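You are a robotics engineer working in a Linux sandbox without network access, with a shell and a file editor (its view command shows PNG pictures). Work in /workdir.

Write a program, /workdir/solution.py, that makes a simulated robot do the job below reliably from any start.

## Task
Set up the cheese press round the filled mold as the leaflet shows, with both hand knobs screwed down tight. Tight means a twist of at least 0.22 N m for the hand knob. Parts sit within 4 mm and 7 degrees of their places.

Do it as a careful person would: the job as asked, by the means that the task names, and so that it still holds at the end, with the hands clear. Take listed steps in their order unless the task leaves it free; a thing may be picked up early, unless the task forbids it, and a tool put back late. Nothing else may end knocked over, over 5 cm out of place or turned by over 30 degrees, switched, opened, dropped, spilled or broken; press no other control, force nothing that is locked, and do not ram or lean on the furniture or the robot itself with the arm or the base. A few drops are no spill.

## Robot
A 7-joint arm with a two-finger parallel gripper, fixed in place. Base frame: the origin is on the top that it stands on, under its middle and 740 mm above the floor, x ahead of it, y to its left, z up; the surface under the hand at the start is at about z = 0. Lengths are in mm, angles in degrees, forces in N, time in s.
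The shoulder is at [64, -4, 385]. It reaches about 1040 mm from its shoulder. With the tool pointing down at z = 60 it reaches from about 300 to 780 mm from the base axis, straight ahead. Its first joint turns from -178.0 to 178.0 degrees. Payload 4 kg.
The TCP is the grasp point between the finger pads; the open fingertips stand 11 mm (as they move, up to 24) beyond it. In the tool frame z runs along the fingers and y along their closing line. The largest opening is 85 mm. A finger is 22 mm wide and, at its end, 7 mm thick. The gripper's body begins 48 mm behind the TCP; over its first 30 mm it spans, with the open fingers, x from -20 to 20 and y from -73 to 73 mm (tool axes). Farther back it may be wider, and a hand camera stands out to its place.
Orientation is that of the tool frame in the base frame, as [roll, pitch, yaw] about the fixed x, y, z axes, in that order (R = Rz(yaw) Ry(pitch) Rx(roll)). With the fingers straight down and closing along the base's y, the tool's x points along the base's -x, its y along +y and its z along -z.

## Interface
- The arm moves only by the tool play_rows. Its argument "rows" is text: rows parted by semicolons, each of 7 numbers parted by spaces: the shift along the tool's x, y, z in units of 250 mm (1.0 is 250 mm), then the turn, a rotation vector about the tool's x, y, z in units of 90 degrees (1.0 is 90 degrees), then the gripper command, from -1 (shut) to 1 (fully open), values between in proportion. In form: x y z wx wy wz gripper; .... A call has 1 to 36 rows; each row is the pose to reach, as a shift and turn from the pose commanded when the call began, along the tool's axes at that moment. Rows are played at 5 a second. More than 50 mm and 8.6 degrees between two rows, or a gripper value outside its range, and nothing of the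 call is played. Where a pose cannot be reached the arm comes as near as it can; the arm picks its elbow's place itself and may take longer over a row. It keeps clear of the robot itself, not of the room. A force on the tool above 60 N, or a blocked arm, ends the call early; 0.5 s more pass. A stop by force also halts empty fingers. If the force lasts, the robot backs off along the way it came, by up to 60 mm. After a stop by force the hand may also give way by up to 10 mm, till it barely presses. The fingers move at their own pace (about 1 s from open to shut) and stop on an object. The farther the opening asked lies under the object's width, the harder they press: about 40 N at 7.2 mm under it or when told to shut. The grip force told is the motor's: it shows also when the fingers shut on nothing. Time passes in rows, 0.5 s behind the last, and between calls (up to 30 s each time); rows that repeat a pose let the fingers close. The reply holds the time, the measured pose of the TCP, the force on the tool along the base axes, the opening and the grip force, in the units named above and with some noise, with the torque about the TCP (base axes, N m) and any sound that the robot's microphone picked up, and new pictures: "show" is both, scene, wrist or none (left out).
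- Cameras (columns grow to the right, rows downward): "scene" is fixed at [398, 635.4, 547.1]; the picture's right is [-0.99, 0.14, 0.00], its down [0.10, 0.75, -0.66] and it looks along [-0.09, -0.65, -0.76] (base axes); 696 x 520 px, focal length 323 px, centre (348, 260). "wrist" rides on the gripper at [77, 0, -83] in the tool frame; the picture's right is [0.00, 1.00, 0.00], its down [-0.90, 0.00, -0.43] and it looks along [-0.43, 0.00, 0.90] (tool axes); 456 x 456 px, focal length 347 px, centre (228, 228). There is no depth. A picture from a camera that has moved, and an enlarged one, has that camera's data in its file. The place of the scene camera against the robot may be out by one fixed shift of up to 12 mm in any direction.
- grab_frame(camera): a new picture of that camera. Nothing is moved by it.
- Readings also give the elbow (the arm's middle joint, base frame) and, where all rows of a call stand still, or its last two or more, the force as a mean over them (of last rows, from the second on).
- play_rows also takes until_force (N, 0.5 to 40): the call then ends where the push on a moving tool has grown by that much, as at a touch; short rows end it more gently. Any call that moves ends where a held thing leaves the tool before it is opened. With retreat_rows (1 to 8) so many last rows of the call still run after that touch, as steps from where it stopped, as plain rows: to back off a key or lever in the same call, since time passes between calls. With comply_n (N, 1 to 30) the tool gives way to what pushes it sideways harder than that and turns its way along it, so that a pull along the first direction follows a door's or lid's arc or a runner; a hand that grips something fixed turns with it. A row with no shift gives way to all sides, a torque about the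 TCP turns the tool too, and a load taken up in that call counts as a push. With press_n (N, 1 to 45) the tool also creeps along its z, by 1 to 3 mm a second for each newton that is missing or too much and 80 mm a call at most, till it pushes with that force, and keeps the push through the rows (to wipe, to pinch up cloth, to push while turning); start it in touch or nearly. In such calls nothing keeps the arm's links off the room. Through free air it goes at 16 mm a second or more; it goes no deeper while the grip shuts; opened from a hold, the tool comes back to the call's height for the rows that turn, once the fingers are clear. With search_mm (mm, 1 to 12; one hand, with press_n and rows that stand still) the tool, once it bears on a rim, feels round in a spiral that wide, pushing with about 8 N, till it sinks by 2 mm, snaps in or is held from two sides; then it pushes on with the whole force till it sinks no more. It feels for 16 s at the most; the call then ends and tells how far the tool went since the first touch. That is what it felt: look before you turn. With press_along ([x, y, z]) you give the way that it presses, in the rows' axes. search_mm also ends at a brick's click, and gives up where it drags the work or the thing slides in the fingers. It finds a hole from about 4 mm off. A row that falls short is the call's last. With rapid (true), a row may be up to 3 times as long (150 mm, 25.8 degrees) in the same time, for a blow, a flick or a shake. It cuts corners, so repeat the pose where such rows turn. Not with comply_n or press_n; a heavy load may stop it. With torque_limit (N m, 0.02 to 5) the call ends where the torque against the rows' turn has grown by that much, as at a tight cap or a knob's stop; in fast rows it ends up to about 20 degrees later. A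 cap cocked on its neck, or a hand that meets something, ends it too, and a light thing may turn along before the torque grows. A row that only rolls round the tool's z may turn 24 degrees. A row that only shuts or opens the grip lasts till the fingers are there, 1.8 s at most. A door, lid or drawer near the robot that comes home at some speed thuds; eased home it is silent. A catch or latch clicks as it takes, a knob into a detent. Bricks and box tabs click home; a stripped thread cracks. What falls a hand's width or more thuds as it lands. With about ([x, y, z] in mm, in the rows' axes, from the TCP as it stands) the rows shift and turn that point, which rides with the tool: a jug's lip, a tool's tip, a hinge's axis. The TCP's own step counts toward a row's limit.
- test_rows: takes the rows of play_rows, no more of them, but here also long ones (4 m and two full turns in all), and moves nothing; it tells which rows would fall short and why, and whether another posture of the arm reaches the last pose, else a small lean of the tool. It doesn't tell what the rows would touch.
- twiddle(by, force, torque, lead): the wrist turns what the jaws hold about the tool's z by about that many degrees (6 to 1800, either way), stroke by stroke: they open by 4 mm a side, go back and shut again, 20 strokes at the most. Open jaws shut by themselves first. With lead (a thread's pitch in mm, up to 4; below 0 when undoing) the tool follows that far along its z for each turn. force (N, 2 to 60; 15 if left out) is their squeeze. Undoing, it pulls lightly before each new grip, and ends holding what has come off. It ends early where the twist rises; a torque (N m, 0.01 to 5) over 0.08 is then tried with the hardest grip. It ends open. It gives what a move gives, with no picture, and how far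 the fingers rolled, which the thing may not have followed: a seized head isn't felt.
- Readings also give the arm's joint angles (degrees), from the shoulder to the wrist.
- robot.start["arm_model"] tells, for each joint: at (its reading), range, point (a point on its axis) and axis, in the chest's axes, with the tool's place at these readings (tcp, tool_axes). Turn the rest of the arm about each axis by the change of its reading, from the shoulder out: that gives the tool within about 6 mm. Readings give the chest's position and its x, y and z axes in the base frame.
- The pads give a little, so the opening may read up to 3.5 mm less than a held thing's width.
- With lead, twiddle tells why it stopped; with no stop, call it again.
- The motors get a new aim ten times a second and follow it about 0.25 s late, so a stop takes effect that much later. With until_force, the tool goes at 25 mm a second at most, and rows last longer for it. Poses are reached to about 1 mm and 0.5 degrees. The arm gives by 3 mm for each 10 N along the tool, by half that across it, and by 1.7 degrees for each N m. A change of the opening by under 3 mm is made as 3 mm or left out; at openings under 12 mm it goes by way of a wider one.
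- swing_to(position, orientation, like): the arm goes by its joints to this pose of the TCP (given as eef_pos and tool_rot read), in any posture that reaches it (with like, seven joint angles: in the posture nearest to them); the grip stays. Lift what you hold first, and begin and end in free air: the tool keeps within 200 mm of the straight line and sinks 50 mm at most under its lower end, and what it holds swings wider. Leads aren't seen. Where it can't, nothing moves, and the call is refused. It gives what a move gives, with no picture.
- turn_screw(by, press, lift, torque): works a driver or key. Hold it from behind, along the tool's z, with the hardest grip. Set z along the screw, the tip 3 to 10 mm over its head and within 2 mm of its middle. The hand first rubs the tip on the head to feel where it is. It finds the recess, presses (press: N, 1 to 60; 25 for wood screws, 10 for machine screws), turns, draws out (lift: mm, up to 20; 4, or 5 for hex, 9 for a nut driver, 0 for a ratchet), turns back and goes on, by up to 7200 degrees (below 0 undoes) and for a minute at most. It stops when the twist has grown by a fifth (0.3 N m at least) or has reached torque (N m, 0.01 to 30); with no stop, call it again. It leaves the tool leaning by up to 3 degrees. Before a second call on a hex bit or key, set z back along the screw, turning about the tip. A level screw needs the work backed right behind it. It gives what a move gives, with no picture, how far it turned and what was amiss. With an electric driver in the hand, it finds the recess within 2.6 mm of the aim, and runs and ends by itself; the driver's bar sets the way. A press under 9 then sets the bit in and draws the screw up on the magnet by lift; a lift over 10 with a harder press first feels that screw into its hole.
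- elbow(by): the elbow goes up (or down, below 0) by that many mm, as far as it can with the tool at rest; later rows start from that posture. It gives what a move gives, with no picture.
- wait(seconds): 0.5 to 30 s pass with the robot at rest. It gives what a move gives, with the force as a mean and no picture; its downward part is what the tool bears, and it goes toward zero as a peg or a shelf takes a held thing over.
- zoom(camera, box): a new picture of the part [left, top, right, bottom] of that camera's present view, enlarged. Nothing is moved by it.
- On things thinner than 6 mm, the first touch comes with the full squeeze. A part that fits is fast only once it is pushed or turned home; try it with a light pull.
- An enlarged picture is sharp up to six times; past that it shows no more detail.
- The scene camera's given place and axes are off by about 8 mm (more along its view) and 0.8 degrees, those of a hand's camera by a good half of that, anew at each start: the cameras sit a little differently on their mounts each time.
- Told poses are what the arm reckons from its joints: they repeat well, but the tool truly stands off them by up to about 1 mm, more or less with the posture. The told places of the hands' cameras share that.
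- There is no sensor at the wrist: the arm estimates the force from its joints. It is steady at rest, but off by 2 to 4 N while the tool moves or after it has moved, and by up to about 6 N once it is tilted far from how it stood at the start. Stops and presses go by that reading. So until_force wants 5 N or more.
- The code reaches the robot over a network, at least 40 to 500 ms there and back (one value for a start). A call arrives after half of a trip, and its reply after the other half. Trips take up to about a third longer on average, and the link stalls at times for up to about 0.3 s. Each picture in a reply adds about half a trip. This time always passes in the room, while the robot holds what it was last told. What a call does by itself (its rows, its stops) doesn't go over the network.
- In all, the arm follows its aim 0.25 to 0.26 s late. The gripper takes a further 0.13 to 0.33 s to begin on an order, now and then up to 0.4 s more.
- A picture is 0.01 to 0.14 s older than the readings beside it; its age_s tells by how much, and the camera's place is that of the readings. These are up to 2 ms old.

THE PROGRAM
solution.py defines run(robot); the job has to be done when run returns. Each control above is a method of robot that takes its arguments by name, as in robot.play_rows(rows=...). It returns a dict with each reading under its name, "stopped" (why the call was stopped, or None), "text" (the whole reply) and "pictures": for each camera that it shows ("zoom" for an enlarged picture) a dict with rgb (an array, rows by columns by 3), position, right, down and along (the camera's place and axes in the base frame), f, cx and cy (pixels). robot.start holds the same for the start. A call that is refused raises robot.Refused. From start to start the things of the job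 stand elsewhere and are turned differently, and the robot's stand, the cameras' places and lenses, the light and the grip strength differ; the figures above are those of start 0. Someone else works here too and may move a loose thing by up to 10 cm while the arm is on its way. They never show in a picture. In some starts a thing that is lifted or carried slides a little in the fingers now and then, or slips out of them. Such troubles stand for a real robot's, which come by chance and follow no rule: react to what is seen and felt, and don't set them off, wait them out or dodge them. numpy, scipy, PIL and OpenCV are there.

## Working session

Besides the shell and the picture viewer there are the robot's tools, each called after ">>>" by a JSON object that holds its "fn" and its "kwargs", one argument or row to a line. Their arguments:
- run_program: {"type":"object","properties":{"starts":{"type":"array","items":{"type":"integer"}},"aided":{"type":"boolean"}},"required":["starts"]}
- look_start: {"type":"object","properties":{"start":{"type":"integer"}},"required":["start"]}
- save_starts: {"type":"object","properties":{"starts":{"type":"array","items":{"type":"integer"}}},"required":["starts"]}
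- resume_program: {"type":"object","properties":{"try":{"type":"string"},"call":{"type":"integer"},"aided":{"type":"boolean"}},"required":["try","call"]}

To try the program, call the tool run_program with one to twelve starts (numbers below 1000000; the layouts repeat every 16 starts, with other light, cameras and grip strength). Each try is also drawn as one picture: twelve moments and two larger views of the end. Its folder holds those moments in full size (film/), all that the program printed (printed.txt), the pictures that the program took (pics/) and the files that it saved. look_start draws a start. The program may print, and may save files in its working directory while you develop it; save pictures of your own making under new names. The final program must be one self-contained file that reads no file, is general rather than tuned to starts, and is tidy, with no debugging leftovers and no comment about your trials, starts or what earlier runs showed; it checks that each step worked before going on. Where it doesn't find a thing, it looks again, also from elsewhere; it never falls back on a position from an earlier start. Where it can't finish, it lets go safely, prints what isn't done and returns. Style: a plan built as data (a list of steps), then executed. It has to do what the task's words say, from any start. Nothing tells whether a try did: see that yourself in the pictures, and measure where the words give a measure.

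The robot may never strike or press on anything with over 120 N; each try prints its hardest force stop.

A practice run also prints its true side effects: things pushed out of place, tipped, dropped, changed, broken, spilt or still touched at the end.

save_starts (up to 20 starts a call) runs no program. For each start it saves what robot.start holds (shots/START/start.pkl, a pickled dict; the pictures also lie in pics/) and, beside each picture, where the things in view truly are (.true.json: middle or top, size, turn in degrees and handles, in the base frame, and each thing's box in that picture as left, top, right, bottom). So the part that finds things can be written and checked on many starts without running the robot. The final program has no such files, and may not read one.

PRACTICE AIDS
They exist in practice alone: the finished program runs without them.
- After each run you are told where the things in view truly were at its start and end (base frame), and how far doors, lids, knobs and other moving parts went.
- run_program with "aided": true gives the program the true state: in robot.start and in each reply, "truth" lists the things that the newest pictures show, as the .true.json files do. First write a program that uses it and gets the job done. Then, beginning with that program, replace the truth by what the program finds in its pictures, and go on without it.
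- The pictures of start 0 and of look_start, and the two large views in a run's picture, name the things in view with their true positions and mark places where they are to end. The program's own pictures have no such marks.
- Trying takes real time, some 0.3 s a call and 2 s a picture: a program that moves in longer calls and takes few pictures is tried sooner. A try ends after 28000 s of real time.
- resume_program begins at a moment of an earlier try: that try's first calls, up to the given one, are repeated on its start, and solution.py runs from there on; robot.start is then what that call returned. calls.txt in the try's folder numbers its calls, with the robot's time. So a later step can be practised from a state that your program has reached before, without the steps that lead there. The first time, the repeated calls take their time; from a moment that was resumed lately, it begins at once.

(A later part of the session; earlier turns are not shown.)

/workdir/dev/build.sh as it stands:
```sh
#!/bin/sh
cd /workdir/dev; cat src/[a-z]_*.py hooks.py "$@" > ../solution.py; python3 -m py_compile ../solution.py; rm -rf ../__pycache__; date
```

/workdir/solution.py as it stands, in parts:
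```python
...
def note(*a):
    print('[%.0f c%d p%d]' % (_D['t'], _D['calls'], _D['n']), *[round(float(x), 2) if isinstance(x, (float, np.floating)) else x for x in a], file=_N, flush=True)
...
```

```bash
cd /workdir/dev; sed -n 401,800p src/f_work.py
```

```text
            seen.pose = towards_lug(view, seen)
        self.note_place(thing, seen, self.table_only(view))

    def hover_over(self, thing):
        """Goes to where the fingers point at a part, and measures it there. Gives the grip."""
        for count in range(5):
            grips = self.grips(thing)
            hovers = grips.tool @ shift([0, 0, -HOVER])
            errors = inverse(self.arm.pose) @ hovers
            here = (np.linalg.norm(origin(errors), axis=1) < 12) & (np.abs(rotation_vector(errors)).max(1) < 6)
            costs = grips.cost - 15 * here
            k = np.argmin(costs)
            if count and here[k] and np.isfinite(costs[k]):
                self.arm.line(hovers[k])
                return grips.pick(k)
            self.travel_to_any(hovers, costs)
            self.measure(thing)
        raise Setback(f"found no grip on the {thing.kind.name}")

    def reach_for(self, thing):
        """Brings the open fingers round a part. Gives the grip."""
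        arm, kind = self.arm, thing.kind
        arm.opening = min(kind.grip_width + 20, WIDE)
        grip = self.hover_over(thing)
        hover = arm.aim
        arrived = arm.feel(grip.tool, 9.0)
        view = self.look()
        seen = fit_on_table([view], Thing(kind, grip.thing), 1.2)
        note("before closing", arrived, seen.score, colour_share(view, seen), origin(seen.pose) - origin(grip.thing))
        if seen.score < 0.3:    # its edges may be lost in the hand's shadow
            seen.pose = grip.thing
        if not arrived or colour_share(view, seen) < (0.7 if seen.score < 0.3 else 0.3):
            arm.line(hover)
            raise self.mishap(thing, f"the {kind.name} is not between the fingers")
        goal = seen.pose @ inverse(grip.thing) @ grip.tool
        if np.linalg.norm(origin(goal) - origin(arm.pose)) > 1:
            arm.line(goal)
        grip.thing = seen.pose
        return grip

    def holds(self, kind):
        return max(kind.grip_width - 5, 1.0) < self.arm.width < kind.grip_width + 3

    def pick_up(self, thing):
        """Grips a part and lifts it a little."""
        arm, kind = self.arm, thing.kind
        self.grip = self.reach_for(thing)
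        arm.grip(0)
        note("gripped", kind.name, arm.width, self.grip.square, self.grip.next_tilt)
        if not self.holds(kind):
            arm.grip(kind.grip_width + 20)
            arm.line(arm.backed(HOVER))
            raise self.mishap(thing, f"the fingers did not shut on the {kind.name}")
        relative = inverse(arm.pose) @ self.grip.thing
        relative[1, 3] = np.sign(relative[1, 3]) * kind.grip_offset
        self.room.loose.remove(thing)
        self.held, self.misfits = Thing(kind, relative), 0
        lifts = np.concatenate([vec(z=[25.0])] + [spokes(12) * r + 25 * UP for r in (10, 20, 35, 50)])
        poses = shift(lifts) @ arm.aim
        above = apply(poses, moved_balls(relative, thing_balls(kind))[:, :3]) * [1, 1, 0] + PLATE[0] * UP
        free = (box_distance(above, *PLATE).min(1) > 18) & (self.room_for(poses, self.balls()) > 2)
        if not arm.line(poses[np.argmax(free)], 10.0):
            raise Setback(f"the {kind.name} did not come up")

    def fetch(self, kind):
        """Gets a part into a square grip, setting it upright or in an easier place first if need be."""
        for _ in range(6):
            if not self.held:
                if self.missing(kind):
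                    self.search(kind)
                thing = next(t for t in self.room.loose if t.kind is kind)
                if kind in self.tumbled:
                    self.examine(thing)
                self.pick_up(thing)
            if self.grip.square and self.misfits < 2:
                return
            self.set_aside()
        raise Setback(f"found no square grip on the {kind.name}")

    # ------------------------------------------------------------ putting down

    def check_grip(self, view):
        """Finds how the part sits in the fingers now. Too little of the pan is in view for that."""
        kind = self.held.kind
        seen = Thing(kind, view.tool @ self.held.pose, 1.0) if kind is PAN else find_in_fingers(view, self.held)
        note("in hand", kind.name, seen.score, origin(inverse(view.tool) @ seen.pose) - origin(self.held.pose), rotation_vector(inverse(view.tool) @ seen.pose @ inverse(self.held.pose)))
        if seen.score < 0.2 or not self.holds(kind):
            raise Setback(f"the {kind.name} is not seen in the fingers")
        self.held.pose = inverse(view.tool) @ seen.pose
        view.cover(apply(seen.pose, hull_points(kind)))

    def check_press(self, view):
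        """Brings the press's pose up to date with a picture from close by. Gives whether it is there."""
        board = self.room.board
        pose, _, share = fit([view], press_outline(self.room.rods_bare_from()), board, board,
                             (0.5, 0.5, 0.1, 0, 0, 0.1), (4, 3, 2))
        note("press", share, origin(inverse(board) @ pose), rotation_vector(inverse(board) @ pose))
        if share > 0.35:
            self.room.board = pose
        return share > 0.35

    def let_go(self, back=HOVER):
        arm, kind = self.arm, self.held.kind
        thing = Thing(kind, arm.pose @ self.held.pose, 1.0)
        self.held = None
        arm.grip(kind.grip_width + 14)
        arm.line(arm.backed(back), 20.0)
        return thing

    def free_spots(self, kind):
        """The best places near the hand for putting a part down."""
        arm, room = self.arm, self.room
        spots = apply(room.table, vec(*grid(span(520, 40), span(280, 40))))
        size = max(kind.half_length, kind.radius)
        radii = np.linalg.norm((spots - arm.shoulder)[:, :2], axis=1)
        space = np.minimum(room.distance(spots + 10 * UP), room.distance(spots + 90 * UP)) - size
        costs = np.linalg.norm(spots - origin(arm.pose), axis=1) - 5 * np.minimum(space, 80)
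        good = np.flatnonzero((space > 25) & (radii > 300 + size) & (radii < 680 - size))
        return spots[good[np.argsort(costs[good])][:30]]

    def set_aside(self):
        """Puts the held part down on a free spot where it can be gripped better."""
        arm, kind, tilt = self.arm, self.held.kind, self.grip.next_tilt
        spots = self.free_spots(kind)
        which, headings = grid(np.arange(len(spots)), np.arange(0, 360, 15.0))
        targets = resting(kind, spots[which], headings, tilt)
        poses = targets @ inverse(self.held.pose)
        clearance = np.min([self.room_for(p, self.balls(), spare=10) for p in
                            (poses, shift(40 * UP) @ poses, poses @ shift([0, 0, -HOVER]))], 0)
        costs = np.where(clearance > 20, 3 * which + 0.3 * np.abs(self.swivels(poses)), np.inf)
        if tilt:
            for k in np.argsort(costs)[:60]:
                costs[k] -= 300 * (self.grips(Thing(kind, resting(kind, spots[which[k]], headings[k] + 180 * (tilt < 0),
                                                                  abs(tilt)))).cost.min() < 100)
        k = self.travel_to_any(shift(40 * UP) @ poses, costs)
        if self.misfits < 3:
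            self.check_grip(self.look())
        goal = targets[k] @ inverse(self.held.pose)
        arm.line(shift(30 * UP) @ goal)
        arm.feel(shift(-6 * UP) @ goal, 7.0, 2.5)
        thing = self.let_go()
        thing.pose = resting(kind, thing.middle, bearing(thing.pose[:3, 2]) if tilt else thing.heading, abs(tilt))
        self.room.loose.insert(0, thing)

    def bring_over(self, step):
        """Carries the held part to just above its place. Gives that place's pose at table height."""
        arm, room, kind = self.arm, self.room, step.kind
        headings = np.arange(0, 360, 180.0 if kind is BAR else 60.0 if kind is PAN else 15.0)
        places = shift([step.place, 0, 0]) @ turn(vec(z=headings))
        poses = room.board @ places @ inverse(self.held.pose)
        aside = [0, 0, 0] if step.entry < ROD_TOP else [0, 34, 0] if kind is BAR else [-kind.radius - 2, 0, 0]
        hovers = shift((step.entry + 30) * UP) @ poses @ shift(aside)
        balls = hand_balls(kind.grip_width + 14)
        clearance = np.min([self.room_for(p, balls[balls[:, 2] < -20], spare=5) for p in
                            (hovers, shift(step.seat * UP) @ poses, shift((step.seat + HOVER) * UP) @ poses)], 0)
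        costs = 0.2 * np.abs(self.swivels(hovers) - WOUND_BACK * (kind is KNOB)) - np.clip(clearance, 0, 35)
        k = self.travel_to_any(hovers, np.where(clearance > 4, costs, np.inf))
        view = self.look()
        self.check_grip(view)
        if not self.check_press(view):
            self.follow_press()
            raise Setback("the press is not where it was")
        place = room.board @ places[k]
        if kind in (MOLD, FOLLOWER, PUSHER):
            place[:2, 3] += (room.fitted[-1].pose - place)[:2, 3] * (1.0 if kind is PUSHER else 0.5)
        return place

    def foot(self):
        """The height of the held part's foot above the table."""
        return (self.arm.pose @ self.held.pose)[2, 3] - self.room.board[2, 3]

    def lower_onto(self, step, place):
        """Lowers the held part at its place, feeling round where it catches. Gives whether it got down."""
        arm = self.arm
        tool = place @ inverse(self.held.pose)
        down = step.seat + (SLACK if self.retakes else step.slack)
        arm.line(shift((step.entry + 14) * UP) @ tool)
        arm.arrive(shift((step.entry + 4) * UP) @ tool)
        note("lined up", origin(arm.pose) - origin(tool) - (step.entry + 4) * UP, arm.force)
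        for _ in range(3):
            arm.feel(arm.raised(step.seat - step.past - self.foot()), 7.0, 3.0)
            caught = self.foot()
            note("lowered", caught, (origin(arm.pose) - origin(tool))[:2], arm.force)
            if caught < down or not self.holds(step.kind):
                break
            arm.call("play_rows", rows=arm.rows([arm.aim] * 2), press_n=9, search_mm=4)
            note("searched", self.foot(), (origin(arm.pose) - origin(tool))[:2])
            if not down < self.foot() < caught - 3:
                break
            arm.line(arm.raised(4))
        return self.foot() < down and self.holds(step.kind)

    def lift_off(self, step):
        """Draws the held part up out of the press, gently. Gives whether it came free."""
        arm = self.arm
        arm.line(arm.raised(4))
        arm.feel(arm.raised(step.entry + 20 - self.foot()), 9.0, 3.0)
        note("lifted off", self.foot(), arm.force)
        if self.foot() < step.entry + 5:
            arm.line(arm.raised(-3))
        return self.foot() > step.entry + 2

    def inspect(self, step, thing):
        """Looks at a part that was just let go. Gives it as seen, and whether it sits at its place."""
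        room, kind = self.room, step.kind
        view = self.look()
        self.check_press(view)
        if kind is FOLLOWER:
            view.keep_only(apply(room.fitted[-1].pose, spokes(32) * 45.5 + MOLD.height * UP))
        place = origin(room.board @ shift([step.place, 0, step.seat]))
        poses = shift([[*origin(thing.pose)[:2], place[2]], place]) @ turn(vec(z=thing.heading))
        seen = max((fit_thing([view], Thing(kind, pose), pose, (1, 1, 0.3, 0.3, 0.3, 1.0 * (kind is BAR)), 2.0)
                    for pose in poses), key=lambda t: t.score)
        error = np.linalg.norm(origin(seen.pose) - place)
        note("placed", seen.score, colour_share(view, seen), origin(seen.pose) - place, origin(seen.pose) - origin(poses[0]), angle_between(seen.pose[:3, 2], UP))
        return seen, seen.score > 0.3 and colour_share(view, seen) > 0.4 and error < TOLERANCE

    def add_part(self, step):
        arm, kind = self.arm, step.kind
        self.fetch(kind)
        seated = self.lower_onto(step, self.bring_over(step))
        if not seated and self.holds(kind) and self.lift_off(step):
            raise Setback(f"the {kind.name} did not go down to its place")
        held, tool = self.held, arm.pose
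        seen, in_place = self.inspect(step, self.let_go())
        if in_place or seated and self.retakes == 2:
            self.room.fitted.append(seen)
            return
        self.retakes += 1
        arm.feel(tool, 9.0)
        arm.grip(0)
        self.held = held
        self.lift_off(step)
        raise Setback(f"the {kind.name} does not sit at its place")

    # ------------------------------------------------------------ the knobs

    def hand_height(self, knob):
        return knob.pose[2, 3] + KNOB.grip_floor + fingertip(KNOB.grip_width)

    def screw(self, knob, distance):
        """Screws down the knob between the open fingers. Gives whether it came tight, and after how far."""
        arm, done = self.arm, 0.0
        for _ in range(6):
            arm.swivel_to(WOUND_BACK)
            upright = righting(-arm.aim[:3, 2]) @ arm.aim
            goal = shift([*origin(knob.pose)[:2], self.hand_height(knob)] - origin(upright)) @ upright
            if np.linalg.norm(origin(goal) - origin(arm.pose)) > 0.8:
                arm.line(goal)
            degrees = np.clip((distance - done) / THREAD_PITCH * 360, 30, 720)
            reply = arm.call("twiddle", by=float(degrees), force=20, torque=TIGHT, lead=THREAD_PITCH)
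            advance = abs(reply["fingers rolled"]) / 360 * THREAD_PITCH
            done += advance
            knob.pose[2, 3] -= advance
            note("twiddle", reply["fingers rolled"], knob.pose[2, 3], reply["stopped"], origin(arm.pose) - origin(knob.pose))
            if reply["stopped"] or done > distance - 0.2:
                break
        return "twist" in (reply["stopped"] or ""), done

    def leave_knob(self):
        self.arm.grip(KNOB.grip_width + 20)
        self.arm.line(self.arm.backed(HOVER))
        self.arm.raise_elbow()

    def start_thread(self):
        """Turns the held knob on its rod under a light push. Gives the angle, or 0 if a pull lifts it off."""
        arm = self.arm
        axis = shift(origin(arm.pose @ self.held.pose))
        rolls = np.linspace(0, 160, 23)[1:]
        arm.call("play_rows", rows=arm.rows(axis @ turn(vec(z=-rolls)) @ inverse(axis) @ arm.aim), press_n=6)
        before = self.foot()
        note("started", rolls[-1], before, arm.force, arm.joints)
        arm.feel(arm.raised(6), 8.0, 1.5)
        note("pulled", self.foot(), arm.force)
        return rolls[-1] * (self.foot() < before + 1.2)

    def add_knob(self, step):
        arm = self.arm
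        self.fetch(KNOB)
        seated = self.lower_onto(step, self.bring_over(step))
        if not self.holds(KNOB):
            raise Setback("the hand knob has left the fingers")
        turned = self.start_thread() if seated and self.foot() > step.seat - 4.5 else 0.0
        if not turned and self.lift_off(step):
            raise Setback("the hand knob did not take the thread")
        knob = Thing(KNOB, self.room.board @ shift([step.place, 0, THREAD_START - turned / 360 * THREAD_PITCH]))
        self.held = None
        self.room.fitted.append(knob)
        arm.grip(KNOB.grip_width + 20)
        self.screw(knob, knob.pose[2, 3] - THREAD_END - 1.0)
        self.leave_knob()

    def take_knob(self, knob):
        """Brings the open fingers round a knob on its rod."""
        arm = self.arm
        arm.opening = KNOB.grip_width + 20
        poses = shift([*origin(knob.pose)[:2], self.hand_height(knob)]) @ stance(np.arange(0, 360, 15.0))
        hovers = shift(HOVER * UP) @ poses
        free = self.room_for(hovers, self.balls(), spare=5) > 10
        k = self.travel_to_any(hovers, np.where(free, np.abs(self.swivels(poses) - WOUND_BACK), np.inf))
        view = self.look()
        seen = fit_thing([view], knob, knob.pose, (0.3, 0.3, 3, 0, 0, 0), 2.0)
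        note("knob", seen.score, origin(seen.pose) - origin(knob.pose))
        if seen.score < 0.35:
            self.follow_press()
            raise Setback("the hand knob is not where it was")
        if not arm.feel(poses[k], 9.0):
            raise Setback("the fingers did not get round the hand knob")

    def tighten(self, step):
        """Screws the knobs down in turn, so that the bar stays level, till both are tight."""
        knobs = [t for t in self.room.fitted if t.kind is KNOB]
        was_tight = False
        for count in range(12):
            knob = knobs[(count + 1) % 2]
            self.take_knob(knob)
            tight, advance = self.screw(knob, 1.25 * THREAD_PITCH)
            self.leave_knob()
            if tight and was_tight and advance < 0.06 * THREAD_PITCH:
                return
            was_tight = tight
        raise Setback("the hand knobs did not come tight")

    def stand_clear(self, step=None):
        """Puts down whatever is in the hand, and brings the hand up."""
        arm = self.arm
        if self.held:
            try:
                self.grip.next_tilt, self.misfits = 0, TRIES
                self.set_aside()
            except Setback:
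                for _ in range(3):
                    if not arm.feel(arm.raised(-170), 7.0):
                        break
                self.let_go()
        arm.feel(arm.raised(60), 12.0)

    # ------------------------------------------------------------ setbacks

    def recover(self):
        """Takes stock of the hand after a setback and brings it up clear."""
        arm = self.arm
        arm.call("wait", seconds=1.0)
        self.misfits += 1
        if self.held and not self.holds(self.held.kind):
            self.last_place = origin(arm.pose @ self.held.pose)
            self.tumbled.add(self.held.kind)
            note("LOST", self.held.kind.name, origin(arm.pose @ self.held.pose))
            arm.grip(self.held.kind.grip_width + 14)
            self.held = None
        for _ in range(4):
            if self.room.clearance(moved_balls(arm.pose, self.balls())) > 10 or not arm.feel(arm.raised(30), 10.0):
                break
        arm.raise_elbow()

    def carry_out(self, step):
        """Does a step, with fresh tries after setbacks. Gives whether it is done."""
        fitted, self.retakes = len(self.room.fitted), 0
        for _ in range(TRIES):
            try:
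                if len(self.room.fitted) == fitted:
                    getattr(self, step.action)(step)
                return True
            except (Setback, self.robot.Refused):
                self.recover()
        return False


def run(robot):
    worker = Worker(robot)
    for index, step in enumerate(PLAN):
        note("STEP", step.words)
        if not worker.carry_out(step):
            worker.carry_out(PLAN[-1])
            print("Not done: " + "; ".join(s.words for s in PLAN[index:-1] or PLAN[-1:]) + ".")
            return
    print("The cheese press is set up and both hand knobs are tight.")
```

```bash
cd /workdir/dev; cat > clean.sh <<'EOF'
#!/bin/sh
cd /workdir/dev; cat src/[a-z]_*.py | grep -v '^ *note(' > ../solution.py; python3 -m py_compile ../solution.py; rm -rf ../__pycache__
grep -n 'note(' ../solution.py; awk 'length > 120 {print FILENAME": "FNR": "length}' ../solution.py; wc -l ../solution.py; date
EOF
sh clean.sh; python3 -m pyflakes ../solution.py 2>&1 | head; cat ev.sh; sh build.sh
```

```text
1861 ../solution.py
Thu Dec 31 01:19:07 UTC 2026
python3.13: No module named pyflakes
#!/bin/sh
# unusual events of the given run folders
for d in "$@"; do echo "== $d $(tail -1 $d/notes.log | cut -c1-30)"; grep -E "SETBACK|LOST|REFUSED|CRASH|   !|searched|gripped.*False" $d/notes.log | grep -v "it sank and bears" | cut -c1-${W:-190} | head -${H:-14}; done
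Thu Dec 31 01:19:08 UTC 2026
```

>>> {"fn": "run_program", "kwargs": {
  "starts": [80,81,82,83,84,85,86,87,88,89,90,91],
  "aided": true
}}

```text
start 80: the program ran to its end; ended at 865 s after 323 calls; force stops 0; side effects: none; picture: runs/021_start80/film.png
truly, at the start (base frame, mm): whey pan middle [131.0, 309.0, 10.0], turned 7.0 degrees; filled cheese mold middle [-65.0, 380.0, 39.0], turned -105.0 degrees; follower middle [464.0, 148.0, 19.0], turned 159.0 degrees; pusher block middle [691.0, 122.0, 23.0], turned -43.0 degrees; pressure bar middle [712.0, 418.0, 9.0], turned -166.0 degrees; press spring middle [569.0, 490.0, 17.0], turned 154.0 degrees; thrust collar middle [435.0, 481.0, 6.0], turned -13.0 degrees; press spring middle [548.0, 62.0, 17.0], turned -52.0 degrees; thrust collar middle [627.0, 211.0, 6.0], turned -150.0 degrees; hand knob middle [193.0, 568.0, 12.0], turned -84.0 degrees; hand knob middle [282.0, 541.0, 12.0], turned 30.0 degrees; cheese press base middle [372.0, 360.0, 108.0], turned 0.0 degrees
truly, at the end (base frame, mm): whey pan middle [371.0, 361.0, 43.0], turned -57.0 degrees; filled cheese mold middle [371.0, 361.0, 76.0], turned 155.0 degrees; follower middle [371.0, 361.0, 105.0], turned -173.0 degrees; pusher block middle [370.0, 362.0, 121.0], turned -4.0 degrees; pressure bar middle [371.0, 360.0, 153.0], turned -180.0 degrees; press spring middle [461.0, 360.0, 179.0], turned 153.0 degrees; thrust collar middle [462.0, 360.0, 201.0], turned -57.0 degrees; press spring middle [281.0, 360.0, 180.0], turned -2.0 degrees; thrust collar middle [282.0, 360.0, 202.0], turned -112.0 degrees; hand knob middle [462.0, 360.0, 218.0], turned 94.0 degrees; hand knob middle [282.0, 360.0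, 219.0], turned 82.0 degrees; cheese press base middle [372.0, 360.0, 108.0], turned 0.0 degrees
The cheese press is set up and both hand knobs are tight.

start 81: the program ran to its end; ended at 873 s after 302 calls; force stops 0; side effects: none; picture: runs/021_start81/film.png
truly, at the start (base frame, mm): whey pan middle [169.0, 586.0, 10.0], turned -99.0 degrees; filled cheese mold middle [538.0, 499.0, 39.0], turned 25.0 degrees; follower middle [138.0, 293.0, 19.0], turned -116.0 degrees; pusher block middle [298.0, 47.0, 23.0], turned -134.0 degrees; pressure bar middle [475.0, 172.0, 9.0], turned 76.0 degrees; press spring middle [208.0, 483.0, 17.0], turned -178.0 degrees; thrust collar middle [411.0, -72.0, 6.0], turned -4.0 degrees; press spring middle [504.0, 312.0, 17.0], turned 142.0 degrees; thrust collar middle [353.0, 172.0, 6.0], turned 82.0 degrees; hand knob middle [388.0, 621.0, 12.0], turned -1.0 degrees; hand knob middle [304.0, 740.0, 12.0], turned -78.0 degrees; cheese press base middle [360.0, 428.0, 108.0], turned -90.0 degrees; cheese press leaflet middle [686.0, 104.0, 133.0], turned -87.0 degrees
truly, at the end (base frame, mm): whey pan middle [360.0, 429.0, 43.0], turned -90.0 degrees; filled cheese mold middle [361.0, 428.0, 76.0], turned 62.0 degrees; follower middle [361.0, 428.0, 105.0], turned -146.0 degrees; pusher block middle [361.0, 427.0, 121.0], turned -105.0 degrees; pressure bar middle [361.0, 428.0, 153.0], turned 90.0 degrees; press spring middle [360.0, 338.0, 179.0], turned 149.0 degrees; hand knob middle [360.0, 338.0, 218.0], turned -168.0 degrees; hand knob middle [361.0, 518.0, 219.0], turned -33.0 degrees; cheese press base middle [360.0, 428.0, 108.0], turned -90.0 degrees
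The cheese press is set up and both hand knobs are tight.

start 82: the program ran to its end; ended at 984 s after 327 calls; force stops 0; side effects: none; picture: runs/021_start82/film.png
truly, at the start (base frame, mm): whey pan middle [91.0, 406.0, 10.0], turned -51.0 degrees; filled cheese mold middle [225.0, 623.0, 39.0], turned -47.0 degrees; follower middle [359.0, -80.0, 19.0], turned -28.0 degrees; pusher block middle [259.0, 40.0, 23.0], turned 81.0 degrees; pressure bar middle [418.0, 304.0, 9.0], turned 120.0 degrees; press spring middle [175.0, 86.0, 17.0], turned 138.0 degrees; thrust collar middle [549.0, -33.0, 6.0], turned -136.0 degrees; press spring middle [528.0, 118.0, 17.0], turned 19.0 degrees; thrust collar middle [697.0, 56.0, 6.0], turned -96.0 degrees; hand knob middle [276.0, 453.0, 12.0], turned -119.0 degrees; hand knob middle [68.0, 599.0, 12.0], turned -154.0 degrees; cheese press leaflet middle [731.0, 227.0, 133.0], turned -44.0 degrees; cheese press base middle [305.0, 204.0, 108.0], turned -45.0 degrees
truly, at the end (base frame, mm): whey pan middle [307.0, 203.0, 43.0], turned -164.0 degrees; filled cheese mold middle [306.0, 204.0, 75.0], turned -160.0 degrees; follower middle [307.0, 204.0, 105.0], turned 2.0 degrees; pusher block middle [308.0, 204.0, 121.0], turned 67.0 degrees; pressure bar middle [306.0, 203.0, 153.0], turned -45.0 degrees; press spring middle [242.0, 268.0, 180.0], turned -156.0 degrees; thrust collar middle [370.0, 141.0, 201.0], turned -105.0 degrees; press spring middle [368.0, 140.0, 179.0], turned 31.0 degrees; thrust collar middle [242.0, 268.0, 202.0], turned -29.0 degrees; hand knob middle [242.0, 267.0, 219.0], turned -112.0 degrees; hand knob middle [369.0, 140.0, 218.0], turned -51.0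 degrees; cheese press base middle [305.0, 204.0, 108.0], turned -45.0 degrees
The cheese press is set up and both hand knobs are tight.

start 83: the program ran to its end; ended at 849 s after 288 calls; force stops 0; side effects: none; picture: runs/021_start83/film.png
truly, at the start (base frame, mm): whey pan middle [229.0, 255.0, 10.0], turned -103.0 degrees; filled cheese mold middle [490.0, 306.0, 39.0], turned 81.0 degrees; follower middle [103.0, -254.0, 19.0], turned -109.0 degrees; pusher block middle [295.0, -182.0, 23.0], turned 127.0 degrees; pressure bar middle [422.0, -319.0, 9.0], turned 65.0 degrees; press spring middle [492.0, -61.0, 17.0], turned -133.0 degrees; thrust collar middle [219.0, -232.0, 6.0], turned 130.0 degrees; press spring middle [554.0, -165.0, 17.0], turned 99.0 degrees; thrust collar middle [276.0, -275.0, 6.0], turned -34.0 degrees; hand knob middle [353.0, 304.0, 12.0], turned -120.0 degrees; hand knob middle [296.0, 417.0, 12.0], turned 84.0 degrees; cheese press base middle [360.0, 28.0, 108.0], turned -90.0 degrees
truly, at the end (base frame, mm): whey pan middle [361.0, 29.0, 43.0], turned 85.0 degrees; filled cheese mold middle [361.0, 30.0, 75.0], turned 127.0 degrees; follower middle [361.0, 30.0, 105.0], turned 4.0 degrees; pusher block middle [361.0, 30.0, 121.0], turned -150.0 degrees; pressure bar middle [360.0, 29.0, 153.0], turned -90.0 degrees; press spring middle [359.0, 118.0, 180.0], turned -117.0 degrees; thrust collar middle [360.0, 118.0, 202.0], turned -161.0 degrees; press spring middle [360.0, -61.0, 179.0], turned 128.0 degrees; thrust collar middle [360.0, -62.0, 201.0], turned 1.0 degrees; hand knob middle [360.0, 118.0, 219.0], turned -90.0 degrees; hand knob middle [360.0, -62.0, 218.0], turned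 -168.0 degrees; cheese press base middle [360.0, 28.0, 108.0], turned -90.0 degrees
The cheese press is set up and both hand knobs are tight.

start 84: the program ran to its end; ended at 836 s after 291 calls; force stops 0; side effects: none; picture: runs/021_start84/film.png
truly, at the start (base frame, mm): whey pan middle [370.0, 146.0, 10.0], turned 123.0 degrees; filled cheese mold middle [631.0, 149.0, 39.0], turned -176.0 degrees; follower middle [428.0, -191.0, 19.0], turned -95.0 degrees; pusher block middle [563.0, -247.0, 23.0], turned 54.0 degrees; pressure bar middle [775.0, -227.0, 9.0], turned -135.0 degrees; press spring middle [893.0, -271.0, 17.0], turned -103.0 degrees; thrust collar middle [511.0, -291.0, 6.0], turned -38.0 degrees; press spring middle [720.0, -86.0, 17.0], turned 91.0 degrees; thrust collar middle [648.0, -127.0, 6.0], turned 163.0 degrees; hand knob middle [311.0, 272.0, 12.0], turned 97.0 degrees; hand knob middle [151.0, 273.0, 12.0], turned 98.0 degrees
truly, at the end (base frame, mm): whey pan middle [517.0, -7.0, 43.0], turned 12.0 degrees; filled cheese mold middle [516.0, -8.0, 75.0], turned 133.0 degrees; follower middle [518.0, -8.0, 105.0], turned -65.0 degrees; pusher block middle [518.0, -7.0, 121.0], turned 76.0 degrees; pressure bar middle [518.0, -8.0, 153.0], turned 135.0 degrees; press spring middle [582.0, -72.0, 179.0], turned -94.0 degrees; thrust collar middle [582.0, -72.0, 201.0], turned -28.0 degrees; press spring middle [455.0, 55.0, 180.0], turned 114.0 degrees; thrust collar middle [453.0, 56.0, 202.0], turned 173.0 degrees; hand knob middle [581.0, -72.0, 218.0], turned -161.0 degrees; hand knob middle [454.0, 55.0, 219.0], turned 75.0 degrees; cheese press base middle [518.0, -8.0, 108.0],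 turned -45.0 degrees
The cheese press is set up and both hand knobs are tight.

start 85: the program ran to its end; ended at 1053 s after 369 calls; force stops 0; side effects: none; picture: runs/021_start85/film.png
truly, at the start (base frame, mm): whey pan middle [214.0, 275.0, 10.0], turned -61.0 degrees; filled cheese mold middle [583.0, 56.0, 39.0], turned 25.0 degrees; follower middle [167.0, -230.0, 19.0], turned 151.0 degrees; pusher block middle [331.0, -197.0, 23.0], turned 64.0 degrees; pressure bar middle [470.0, -304.0, 9.0], turned -92.0 degrees; press spring middle [400.0, -178.0, 17.0], turned -105.0 degrees; thrust collar middle [396.0, -281.0, 6.0], turned 156.0 degrees; press spring middle [329.0, -270.0, 17.0], turned -121.0 degrees; thrust collar middle [529.0, -87.0, 6.0], turned 42.0 degrees; hand knob middle [351.0, 434.0, 12.0], turned 168.0 degrees; hand knob middle [440.0, 407.0, 12.0], turned -150.0 degrees; cheese press base middle [360.0, 28.0, 108.0], turned -90.0 degrees
truly, at the end (base frame, mm): whey pan middle [360.0, 28.0, 43.0], turned -30.0 degrees; filled cheese mold middle [359.0, 28.0, 76.0], turned 104.0 degrees; follower middle [359.0, 29.0, 106.0], turned -145.0 degrees; pusher block middle [359.0, 28.0, 121.0], turned -126.0 degrees; pressure bar middle [360.0, 27.0, 153.0], turned 90.0 degrees; press spring middle [358.0, 118.0, 180.0], turned -57.0 degrees; thrust collar middle [361.0, -62.0, 202.0], turned 179.0 degrees; press spring middle [360.0, -62.0, 179.0], turned -88.0 degrees; thrust collar middle [360.0, 117.0, 202.0], turned 90.0 degrees; hand knob middle [360.0, -62.0, 219.0], turned -37.0 degrees; hand knob middle [360.0, 118.0, 219.0], turned -118.0 degrees; cheese press base middle [360.0, 28.0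, 108.0], turned -90.0 degrees
The cheese press is set up and both hand knobs are tight.

start 86: the program ran to its end; ended at 1122 s after 447 calls; force stops 0; side effects: none; picture: runs/021_start86/film.png
truly, at the start (base frame, mm): whey pan middle [332.0, 558.0, 10.0], turned -105.0 degrees; filled cheese mold middle [444.0, 731.0, 39.0], turned -115.0 degrees; follower middle [304.0, 124.0, 19.0], turned 101.0 degrees; pusher block middle [216.0, -28.0, 23.0], turned -16.0 degrees; pressure bar middle [395.0, 6.0, 9.0], turned -164.0 degrees; press spring middle [409.0, 142.0, 17.0], turned 45.0 degrees; thrust collar middle [233.0, 339.0, 6.0], turned -36.0 degrees; press spring middle [463.0, 109.0, 17.0], turned -13.0 degrees; thrust collar middle [314.0, -133.0, 6.0], turned -98.0 degrees; hand knob middle [495.0, 461.0, 12.0], turned 85.0 degrees; hand knob middle [297.0, 695.0, 12.0], turned -135.0 degrees; cheese press base middle [360.0, 328.0, 108.0], turned -90.0 degrees
truly, at the end (base frame, mm): whey pan middle [360.0, 329.0, 43.0], turned -88.0 degrees; filled cheese mold middle [361.0, 330.0, 75.0], turned -98.0 degrees; follower middle [363.0, 329.0, 105.0], turned 100.0 degrees; pusher block middle [363.0, 329.0, 121.0], turned 30.0 degrees; pressure bar middle [360.0, 329.0, 153.0], turned -90.0 degrees; press spring middle [360.0, 419.0, 180.0], turned 102.0 degrees; thrust collar middle [360.0, 238.0, 202.0], turned -151.0 degrees; press spring middle [362.0, 239.0, 179.0], turned 14.0 degrees; hand knob middle [360.0, 418.0, 219.0], turned 0.0 degrees; hand knob middle [360.0, 238.0, 219.0], turned 81.0 degrees; cheese press base middle [360.0, 328.0, 108.0], turned -90.0 degrees
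The cheese press is set up and both hand knobs are tight.

start 87: the program ran to its end; ended at 798 s after 275 calls; force stops 0; side effects: none; picture: runs/021_start87/film.png
truly, at the start (base frame, mm): whey pan middle [127.0, 385.0, 10.0], turned -143.0 degrees; filled cheese mold middle [338.0, 446.0, 39.0], turned -137.0 degrees; follower middle [368.0, -225.0, 19.0], turned 175.0 degrees; pusher block middle [714.0, -204.0, 23.0], turned -123.0 degrees; pressure bar middle [684.0, -20.0, 9.0], turned 177.0 degrees; press spring middle [563.0, 231.0, 17.0], turned -145.0 degrees; thrust collar middle [567.0, -95.0, 6.0], turned -136.0 degrees; press spring middle [561.0, 26.0, 17.0], turned -62.0 degrees; thrust collar middle [780.0, -125.0, 6.0], turned -78.0 degrees; hand knob middle [346.0, 295.0, 12.0], turned -130.0 degrees; hand knob middle [459.0, 305.0, 12.0], turned -151.0 degrees
truly, at the end (base frame, mm): whey pan middle [413.0, 96.0, 43.0], turned 76.0 degrees; filled cheese mold middle [412.0, 95.0, 76.0], turned 125.0 degrees; follower middle [412.0, 96.0, 106.0], turned -131.0 degrees; pusher block middle [413.0, 97.0, 121.0], turned -107.0 degrees; pressure bar middle [412.0, 97.0, 153.0], turned 135.0 degrees; press spring middle [347.0, 161.0, 180.0], turned -150.0 degrees; thrust collar middle [348.0, 161.0, 202.0], turned -102.0 degrees; press spring middle [476.0, 34.0, 179.0], turned -2.0 degrees; thrust collar middle [475.0, 34.0, 202.0], turned -71.0 degrees; hand knob middle [348.0, 162.0, 219.0], turned -80.0 degrees; hand knob middle [475.0, 34.0, 219.0], turned 63.0 degrees; cheese press base middle [411.0, 98.0, 108.0], turned -45.0 degrees
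The cheese press is set up and both hand knobs are tight.

start 88: the program ran to its end; ended at 873 s after 299 calls; force stops 0; side effects: none; picture: runs/021_start88/film.png
truly, at the start (base frame, mm): whey pan middle [169.0, 229.0, 10.0], turned 118.0 degrees; filled cheese mold middle [447.0, 294.0, 39.0], turned 76.0 degrees; follower middle [547.0, -123.0, 19.0], turned -174.0 degrees; pusher block middle [532.0, 116.0, 23.0], turned 58.0 degrees; pressure bar middle [715.0, -78.0, 9.0], turned 110.0 degrees; press spring middle [409.0, -155.0, 17.0], turned 98.0 degrees; thrust collar middle [382.0, -265.0, 6.0], turned -131.0 degrees; press spring middle [278.0, -70.0, 17.0], turned 162.0 degrees; thrust collar middle [486.0, -327.0, 6.0], turned -104.0 degrees; hand knob middle [59.0, 310.0, 12.0], turned 37.0 degrees; hand knob middle [244.0, 378.0, 12.0], turned 35.0 degrees; cheese press base middle [376.0, 62.0, 108.0], turned -45.0 degrees; cheese press leaflet middle [810.0, 76.0, 133.0], turned -45.0 degrees
truly, at the end (base frame, mm): whey pan middle [376.0, 61.0, 43.0], turned -44.0 degrees; filled cheese mold middle [377.0, 62.0, 75.0], turned 1.0 degrees; follower middle [378.0, 63.0, 105.0], turned -144.0 degrees; pusher block middle [378.0, 63.0, 121.0], turned 43.0 degrees; pressure bar middle [376.0, 63.0, 153.0], turned 135.0 degrees; press spring middle [439.0, -1.0, 179.0], turned 117.0 degrees; thrust collar middle [313.0, 126.0, 202.0], turned -64.0 degrees; press spring middle [314.0, 125.0, 180.0], turned -151.0 degrees; thrust collar middle [441.0, -1.0, 201.0], turned -68.0 degrees; hand knob middle [312.0, 126.0, 219.0], turned 37.0 degrees; hand knob middle [440.0, -1.0, 218.0], turned 148.0 degrees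; cheese press base middle [376.0, 62.0, 108.0], turned -45.0 degrees
The cheese press is set up and both hand knobs are tight.

start 89: the program ran to its end; ended at 1002 s after 319 calls; force stops 0; side effects: none; picture: runs/021_start89/film.png
truly, at the start (base frame, mm): whey pan middle [166.0, 364.0, 10.0], turned -22.0 degrees; filled cheese mold middle [351.0, 519.0, 39.0], turned 164.0 degrees; follower middle [360.0, -128.0, 19.0], turned -164.0 degrees; pusher block middle [220.0, 14.0, 23.0], turned -14.0 degrees; pressure bar middle [699.0, -53.0, 9.0], turned 153.0 degrees; press spring middle [499.0, -81.0, 17.0], turned -98.0 degrees; thrust collar middle [565.0, 147.0, 6.0], turned -27.0 degrees; press spring middle [491.0, 279.0, 17.0], turned 175.0 degrees; thrust collar middle [592.0, -151.0, 6.0], turned 123.0 degrees; hand knob middle [-65.0, 401.0, 12.0], turned -49.0 degrees; hand knob middle [437.0, 309.0, 12.0], turned 130.0 degrees; cheese press leaflet middle [765.0, 205.0, 133.0], turned -46.0 degrees; cheese press base middle [341.0, 168.0, 108.0], turned -45.0 degrees
truly, at the end (base frame, mm): whey pan middle [341.0, 170.0, 43.0], turned -167.0 degrees; filled cheese mold middle [342.0, 170.0, 76.0], turned 66.0 degrees; follower middle [342.0, 171.0, 105.0], turned -129.0 degrees; pusher block middle [342.0, 171.0, 121.0], turned 52.0 degrees; pressure bar middle [341.0, 169.0, 153.0], turned 135.0 degrees; press spring middle [277.0, 232.0, 180.0], turned -45.0 degrees; thrust collar middle [278.0, 232.0, 202.0], turned 1.0 degrees; press spring middle [404.0, 105.0, 179.0], turned 175.0 degrees; thrust collar middle [405.0, 105.0, 201.0], turned 149.0 degrees; hand knob middle [277.0, 232.0, 219.0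], turned -48.0 degrees; hand knob middle [404.0, 105.0, 218.0], turned -36.0 degrees; cheese press base middle [341.0, 168.0, 108.0], turned -45.0 degrees
The cheese press is set up and both hand knobs are tight.

start 90: the program ran to its end; ended at 953 s after 311 calls; force stops 0; side effects: none; picture: runs/021_start90/film.png
truly, at the start (base frame, mm): whey pan middle [172.0, -306.0, 10.0], turned 14.0 degrees; filled cheese mold middle [576.0, -181.0, 39.0], turned 167.0 degrees; follower middle [197.0, -473.0, 19.0], turned -13.0 degrees; pusher block middle [167.0, -661.0, 23.0], turned 10.0 degrees; pressure bar middle [407.0, -607.0, 9.0], turned -53.0 degrees; press spring middle [420.0, -421.0, 17.0], turned 133.0 degrees; thrust collar middle [310.0, -429.0, 6.0], turned -91.0 degrees; press spring middle [431.0, -463.0, 17.0], turned -158.0 degrees; thrust collar middle [290.0, -513.0, 6.0], turned -60.0 degrees; hand knob middle [311.0, -53.0, 12.0], turned 19.0 degrees; hand knob middle [315.0, 181.0, 12.0], turned 47.0 degrees; cheese press base middle [360.0, -222.0, 108.0], turned -90.0 degrees; cheese press leaflet middle [656.0, -512.0, 133.0], turned -95.0 degrees
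truly, at the end (base frame, mm): whey pan middle [361.0, -221.0, 43.0], turned -32.0 degrees; filled cheese mold middle [360.0, -222.0, 75.0], turned 107.0 degrees; follower middle [361.0, -222.0, 105.0], turned 29.0 degrees; pusher block middle [362.0, -222.0, 121.0], turned 48.0 degrees; pressure bar middle [361.0, -223.0, 153.0], turned -90.0 degrees; press spring middle [360.0, -312.0, 179.0], turned 135.0 degrees; thrust collar middle [360.0, -313.0, 201.0], turned -91.0 degrees; press spring middle [361.0, -133.0, 180.0], turned -138.0 degrees; thrust collar middle [361.0, -132.0, 202.0], turned -20.0 degrees; hand knob middle [360.0, -312.0, 218.0], turned 79.0 degrees; hand knob middle [360.0, -132.0, 219.0], turned 40.0 degrees; cheese press base middle [360.0, -222.0, 108.0], turned -90.0 degrees
The cheese press is set up and both hand knobs are tight.

start 91: the program ran to its end; ended at 980 s after 341 calls; force stops 0; side effects: none; picture: runs/021_start91/film.png
truly, at the start (base frame, mm): whey pan middle [766.0, -122.0, 10.0], turned -155.0 degrees; filled cheese mold middle [563.0, -478.0, 39.0], turned -146.0 degrees; follower middle [305.0, -29.0, 19.0], turned -179.0 degrees; pusher block middle [538.0, -84.0, 23.0], turned 53.0 degrees; pressure bar middle [296.0, -404.0, 9.0], turned 179.0 degrees; press spring middle [480.0, -145.0, 17.0], turned 113.0 degrees; thrust collar middle [138.0, -321.0, 6.0], turned -130.0 degrees; press spring middle [144.0, -420.0, 17.0], turned 116.0 degrees; thrust collar middle [278.0, -121.0, 6.0], turned 150.0 degrees; hand knob middle [926.0, -280.0, 12.0], turned -154.0 degrees; hand knob middle [806.0, -449.0, 12.0], turned -42.0 degrees
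truly, at the end (base frame, mm): whey pan middle [527.0, -261.0, 43.0], turned -118.0 degrees; filled cheese mold middle [527.0, -259.0, 76.0], turned -110.0 degrees; follower middle [528.0, -260.0, 106.0], turned 144.0 degrees; pusher block middle [528.0, -261.0, 122.0], turned 17.0 degrees; pressure bar middle [527.0, -261.0, 153.0], turned -180.0 degrees; press spring middle [438.0, -260.0, 179.0], turned -5.0 degrees; thrust collar middle [618.0, -261.0, 202.0], turned -83.0 degrees; press spring middle [616.0, -260.0, 180.0], turned 169.0 degrees; thrust collar middle [438.0, -261.0, 202.0], turned 150.0 degrees; hand knob middle [618.0, -260.0, 219.0], turned -101.0 degrees; hand knob middle [438.0, -260.0, 219.0], turned -140.0 degrees; cheese press base middle [528.0, -260.0, 108.0], turned 180.0 degrees
The cheese press is set up and both hand knobs are tight.
```

```bash
cd /workdir/runs; W=170 H=10 sh ../dev/ev.sh 021_*; for d in 021_*; do echo $d $(grep twiddle $d/notes.log | tail -2 | cut -c1-150); done | head -3; ls 021_start80 | grep -v '^v\|^state'
```

```text
== 021_start80 [865 c323 p64] cpu 31.6
[91 c56 p16]    ! ['stopped in row 7: the held thing left the tool; the commanded pose is now the measured one']
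[91 c56 p16] SETBACK the way was cut short
[93 c57 p16] LOST filled mold [  8.67 412.18  73.6 ]
[143 c91 p23]    ! ['stopped in row 7: the held thing left the tool; the commanded pose is now the measured one']
[143 c91 p23] SETBACK the way was cut short
[145 c92 p23] LOST follower [451.13 207.7   73.18]
[220 c141 p34] gripped pressure bar 35.8 False -0.0
== 021_start81 [873 c302 p60] cpu 27.01
[146 c85 p23] gripped pusher block 49.0 False 0.0
[360 c208 p50] gripped hand knob 40.3 False -0.0
== 021_start82 [984 c327 p66] cpu 28.5
[156 c84 p23] gripped pusher block 47.5 False 0.0
[253 c135 p34] gripped spring 17.6 False 0.0
[301 c159 p38] searched 162.22 [ 1.03 -0.07]
[390 c209 p49]    ! ['heard: thud', 'stopped in row 12: the held thing left the tool; the commanded pose is now the measured one']
[390 c209 p49] SETBACK the way was cut short
[391 c210 p49] LOST thrust collar [435.04  89.95 167.8 ]
== 021_start83 [849 c288 p56] cpu 24.21
[277 c152 p36] searched 160.5 [ 0.76 -1.05]
== 021_start84 [836 c291 p59] cpu 26.53
[163 c99 p26] SETBACK the pressure bar is not between the fingers
[242 c149 p37] gripped spring 18.0 False -0.0
== 021_start85 [1052 c369 p74] cpu 32.99
[130 c68 p18]    ! ['stopped in row 5: the held thing left the tool; the commanded pose is now the measured one']
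[130 c68 p18] SETBACK the way was cut short
[131 c69 p18] LOST follower [ 184.21 -223.49   72.51]
[190 c102 p25]    ! ['stopped in row 5: the held thing left the tool; the commanded pose is now the measured one']
[190 c102 p25] SETBACK the way was cut short
[192 c103 p25] LOST pusher block [ 334.17 -186.09  109.39]
[230 c122 p30] gripped pusher block 48.5 False 0
[428 c221 p51]    ! ['stopped in row 8: the held thing left the tool; the commanded pose is now the measured one']
[428 c221 p51] SETBACK the way was cut short
[430 c222 p51] LOST thrust collar [ 426.21 -171.06   48.44]
== 021_start86 [1122 c447 p93] cpu 47.81
[80 c51 p15] gripped filled mold 5.3 False -0.0
[127 c80 p21] SETBACK the follower is not where it was
[151 c94 p25] gripped follower 21.6 False 0.0
[204 c127 p32] gripped pusher block 48.0 False 0.0
[292 c169 p40]    ! ['mean force: [0.09, -0.26, 6.97]', 'the tool went since the first touch: [-0.5, -0.6, -1.0]']
[292 c169 p40] searched 143.76 [-1.05 -0.5 ]
[390 c226 p52] searched 191.54 [-1.29 -1.23]
[421 c246 p56] searched 191.47 [0.09 0.27]
[439 c259 p59]    ! ['stopped in row 6: the held thing left the tool; the commanded pose is now the measured one']
[439 c259 p59] SETBACK the way was cut short
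== 021_start87 [798 c275 p54] cpu 24.7
== 021_start88 [873 c299 p61] cpu 31.05
[186 c107 p28] SETBACK the pressure bar is not between the fingers
[232 c136 p35] gripped spring 17.2 False 0.0
[305 c177 p43] searched 162.36 [1.07 0.04]
== 021_start89 [1002 c319 p64] cpu 28.29
[170 c86 p23] gripped pusher block 48.4 False 0.0
[175 c89 p23]    ! ['stopped in row 10: the held thing left the tool; the commanded pose is now the measured one']
[175 c89 p23] SETBACK the way was cut short
[177 c90 p23] LOST pusher block [336.42 -79.6   59.95]
[212 c108 p28] gripped pusher block 47.2 False 0
== 021_start90 [952 c311 p65] cpu 29.62
[124 c67 p19]    ! ['stopped in row 6: the held thing left the tool; the commanded pose is now the measured one']
[124 c67 p19] SETBACK the follower did not come up
[126 c68 p19] LOST follower [ 197.96 -473.38   24.39]
[324 c171 p42] SETBACK the thrust collar is not between the fingers
[337 c178 p44] SETBACK the thrust collar is not where it was
== 021_start91 [980 c341 p67] cpu 27.73
[128 c69 p19] gripped follower 21.5 False 0.0
[360 c190 p46] gripped thrust collar 28.5 False 0.0
[422 c226 p53] gripped hand knob 40.0 False -0.0
[632 c270 p59] gripped hand knob 39.6 False -0.0
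021_start80 [835 c312 p63] twiddle 202.0 208.3 the twist at the wrist rose to the torque asked for [ 1.04 -0.1 28.9 ] [860 c320 p64] twiddle 1.0 207.8 the twist at the wrist rose to the torque asked for [-0.04 1.24 28.9 ]
021_start81 [838 c291 p59] twiddle 191.0 208.34 the twist at the wrist rose to the torque asked for [ 0.91 0.7 28.26] [867 c299 p60] twiddle 1.0 207.43 the twist at the wrist rose to the torque asked for [ 0.15 -0.29 28.27]
021_start82 [950 c316 p65] twiddle 175.0 206.83 the twist at the wrist rose to the torque asked for [ 0.86 0.2 29.37] [978 c324 p66] twiddle 1.0 207.54 the twist at the wrist rose to the torque asked for [ 0.53 0.79 28.86]
calls.log
calls.txt
film
film.png
notes.log
pics
printed.txt
rec.pkl
solution.py
```

```bash
cd /workdir/runs; for s in 84 88 90; do grep -B4 -A8 "not between" 021_start$s/notes.log | cut -c1-170; echo; done; grep -A30 "c259 p59" 021_start86/notes.log | cut -c1-170 | head -50
```

```text
[151 c92 p24] placed 0.98 0.72 [ 0.29  0.39 -0.52] [-0.08  0.29 -0.52] 0.14
[151 c92 p24] STEP pressure bar over both rods
[156 c95 p25] measured pressure bar 0.99 [ 0.29 -0.26 -0.34]
[161 c98 p26] before closing True 0.0 0.0 [0. 0. 0.]
[163 c99 p26] SETBACK the pressure bar is not between the fingers
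[165 c100 p26] elbow [18.46 46.64 20.06] [-28.7, 81.9, -40.2, 21.9, 36.6, 79.5, 59.9]
[166 c103 p27] measured pressure bar 0.79 [-56.78  62.49  -0.09]
[169 c106 p28] measured pressure bar 0.8 [0.42 0.16 0.37]
[174 c109 p29] before closing True 1.0 0.71 [-0.04 -0.42 -0.27]
[176 c110 p29] gripped pressure bar 36.0 True 0.0
[183 c114 p30] in hand pressure bar 0.86 [ 0.09 -0.09 -0.43] [ 1.85  0.   -0.11]
[183 c114 p30] press 1.01 [ 0.24 -0.21 -0.03] [ 0.    0.   -0.01]
[188 c118 p30] lined up [-0.74 -0.55 -1.22] [-1.6 -0.1 -0.6]

[174 c100 p26] placed 0.97 0.71 [ 1.57  0.23 -0.26] [ 0.41  0.11 -0.26] 0.06
[174 c100 p26] STEP pressure bar over both rods
[179 c103 p27] measured pressure bar 0.91 [-0.14  0.03 -0.23]
[184 c106 p28] before closing False 0.08 0.0 [-0.25 -0.09  0.  ]
[186 c107 p28] SETBACK the pressure bar is not between the fingers
[188 c108 p28] elbow [ -5.68 -34.49   3.39] [-2.6, 67.4, 16.6, 50.7, -17.2, 63.7, -53.3]
[189 c111 p29] measured pressure bar 0.7 [-64.82  49.62  -0.  ]
[192 c114 p30] measured pressure bar 0.88 [0.03 0.28 0.16]
[198 c117 p31] before closing True 1.0 1.0 [-0.19 -0.3  -0.34]
[200 c118 p31] gripped pressure bar 35.9 True 0.0
[207 c122 p32] in hand pressure bar 0.93 [-0.01 -0.08 -0.2 ] [ 1.15  0.2  -0.05]
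[207 c122 p32] press 0.92 [-0.06 -0.17 -0.04] [ 0.    0.   -0.05]
[211 c125 p32] lined up [-0.05  0.31 -0.94] [ 1.7 -0.5 -1.2]

[312 c164 p40] placed 0.63 0.75 [-0.57  0.48 -0.01] [-0.34  1.08 -0.01] 0.07
[312 c164 p40] STEP thrust collar on the first rod
[316 c167 p41] measured thrust collar 0.99 [-0.69  0.1  -0.21]
[322 c170 p42] before closing True 0.0 0.0 [-0.01  0.01  0.  ]
[324 c171 p42] SETBACK the thrust collar is not between the fingers
[326 c172 p42] elbow [53.9  24.17  8.15] [-74.6, 55.9, -16.2, 80.7, 18.8, 46.1, -15.4]
[337 c178 p44] calib 0.19 [ 297.25 -548.3     0.03] 0.0 [0. 0. 0.] [0. 0. 0.]
[337 c178 p44] calib 0.2 [ 312.5  -543.18   -0.04] 0.0 [0. 0. 0.] [0. 0. 0.]
[337 c178 p44] calib 0.34 [ 318.04 -552.65   14.03] 119.02 [0. 0. 0.] [0. 0. 0.]
[337 c178 p44] calib 0.17 [ 324.3  -552.05   14.01] 146.86 [0. 0. 0.] [0. 0. 0.]
[337 c178 p44] rests [(90, 0, 0, 0.28), (0, 1, 0, 0.14), (0, 1, 0, 0.14), (90, 0, 0, 0.13)]
[337 c178 p44] SETBACK the thrust collar is not where it was
[340 c179 p44] elbow [10.75  3.68  0.4 ] [-73.8, 51.3, -1.8, 77.4, -4.5, 52.4, -74.5]

[439 c259 p59]    ! ['stopped in row 6: the held thing left the tool; the commanded pose is now the measured one']
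[439 c259 p59] SETBACK the way was cut short
[440 c260 p59] LOST hand knob [474.41 452.74 134.42]
[442 c261 p59] elbow [ 41.26 -39.46   8.39] [57.8, 55.3, 22.6, 66.5, -21.3, 61.9, 22.5]
[455 c270 p62] calib 0.49 [543.58 386.63  -0.08] 0.0 [0. 0. 0.] [0. 0. 0.]
[455 c270 p62] calib 0.53 [547.39 381.99  -0.04] 0.0 [0. 0. 0.] [0. 0. 0.]
[455 c270 p62] calib 0.37 [538.28 381.63   5.49] 49.36 [0. 0. 0.] [0. 0. 0.]
[455 c270 p62] calib 0.33 [546.96 390.4    5.83] -69.57 [0. 0. 0.] [0. 0. 0.]
[455 c270 p62] calib 0.3 [534.17 401.86  19.99] -57.51 [0. 0. 0.] [0. 0. 0.]
[455 c270 p62] calib 0.34 [539.13 392.36  20.15] -46.95 [0. 0. 0.] [0. 0. 0.]
[455 c270 p62] calib 0.84 [545.72 384.35  23.41] 180.0 [0. 0. 0.] [0. 0. 0.]
[455 c270 p62] calib 0.85 [545.72 384.35  23.41] 180.0 [0. 0. 0.] [0. 0. 0.]
[455 c270 p62] calib 0.4 [550.56 378.56  20.25] 124.09 [0. 0. 0.] [0. 0. 0.]
[455 c270 p62] calib 0.27 [558.76 372.31  19.87] 137.92 [0. 0. 0.] [0. 0. 0.]
[455 c270 p62] rests [(180, 0, 0, 0.91), (180, 0, 0, 0.9), (0, 1, 0, 0.65), (0, 1, 0, 0.62), (39, 0, 0, 0.48)]
[463 c273 p63] measured hand knob 1.0 [0. 0. 0.]
[468 c276 p64] before closing True 0.7 0.85 [-0.88  1.86  0.53]
[471 c278 p64] gripped hand knob 39.6 False 90
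[473 c279 p64]    ! ['stopped in row 6: the held thing left the tool; the commanded pose is now the measured one']
[473 c279 p64] SETBACK the hand knob did not come up
[475 c280 p64] LOST hand knob [544.78 386.97  48.84]
[476 c281 p64] elbow [ 44.26 -23.79  13.36] [66.4, 88.3, 33.2, 32.3, 8.3, 85.2, 60.1]
[492 c290 p67] calib 0.5 [544.11 387.86  -0.04] 0.0 [0. 0. 0.] [0. 0. 0.]
[492 c290 p67] calib 0.61 [547.81 383.47   0.09] 0.0 [0. 0. 0.] [0. 0. 0.]
[492 c290 p67] calib 0.38 [538.33 384.32   5.72] 35.92 [0. 0. 0.] [0. 0. 0.]
[492 c290 p67] calib 0.34 [545.82 391.61   5.95] -63.88 [0. 0. 0.] [0. 0. 0.]
[492 c290 p67] calib 0.26 [535.51 403.06  19.79] -55.26 [0. 0. 0.] [0. 0. 0.]
[492 c290 p67] calib 0.22 [563.8  373.21  19.96] 148.73 [0. 0. 0.] [0. 0. 0.]
[492 c290 p67] calib 0.88 [546.14 385.67  23.59] 180.0 [0. 0. 0.] [0. 0. 0.]
[492 c290 p67] calib 0.88 [546.12 385.66  23.59] 180.0 [0. 0. 0.] [0. 0. 0.]
[492 c290 p67] calib 0.41 [552.13 377.35  20.18] 121.9 [0. 0. 0.] [0. 0. 0.]
[492 c290 p67] calib 0.33 [538.97 389.5   20.27] -35.3 [0. 0. 0.] [0. 0. 0.]
```

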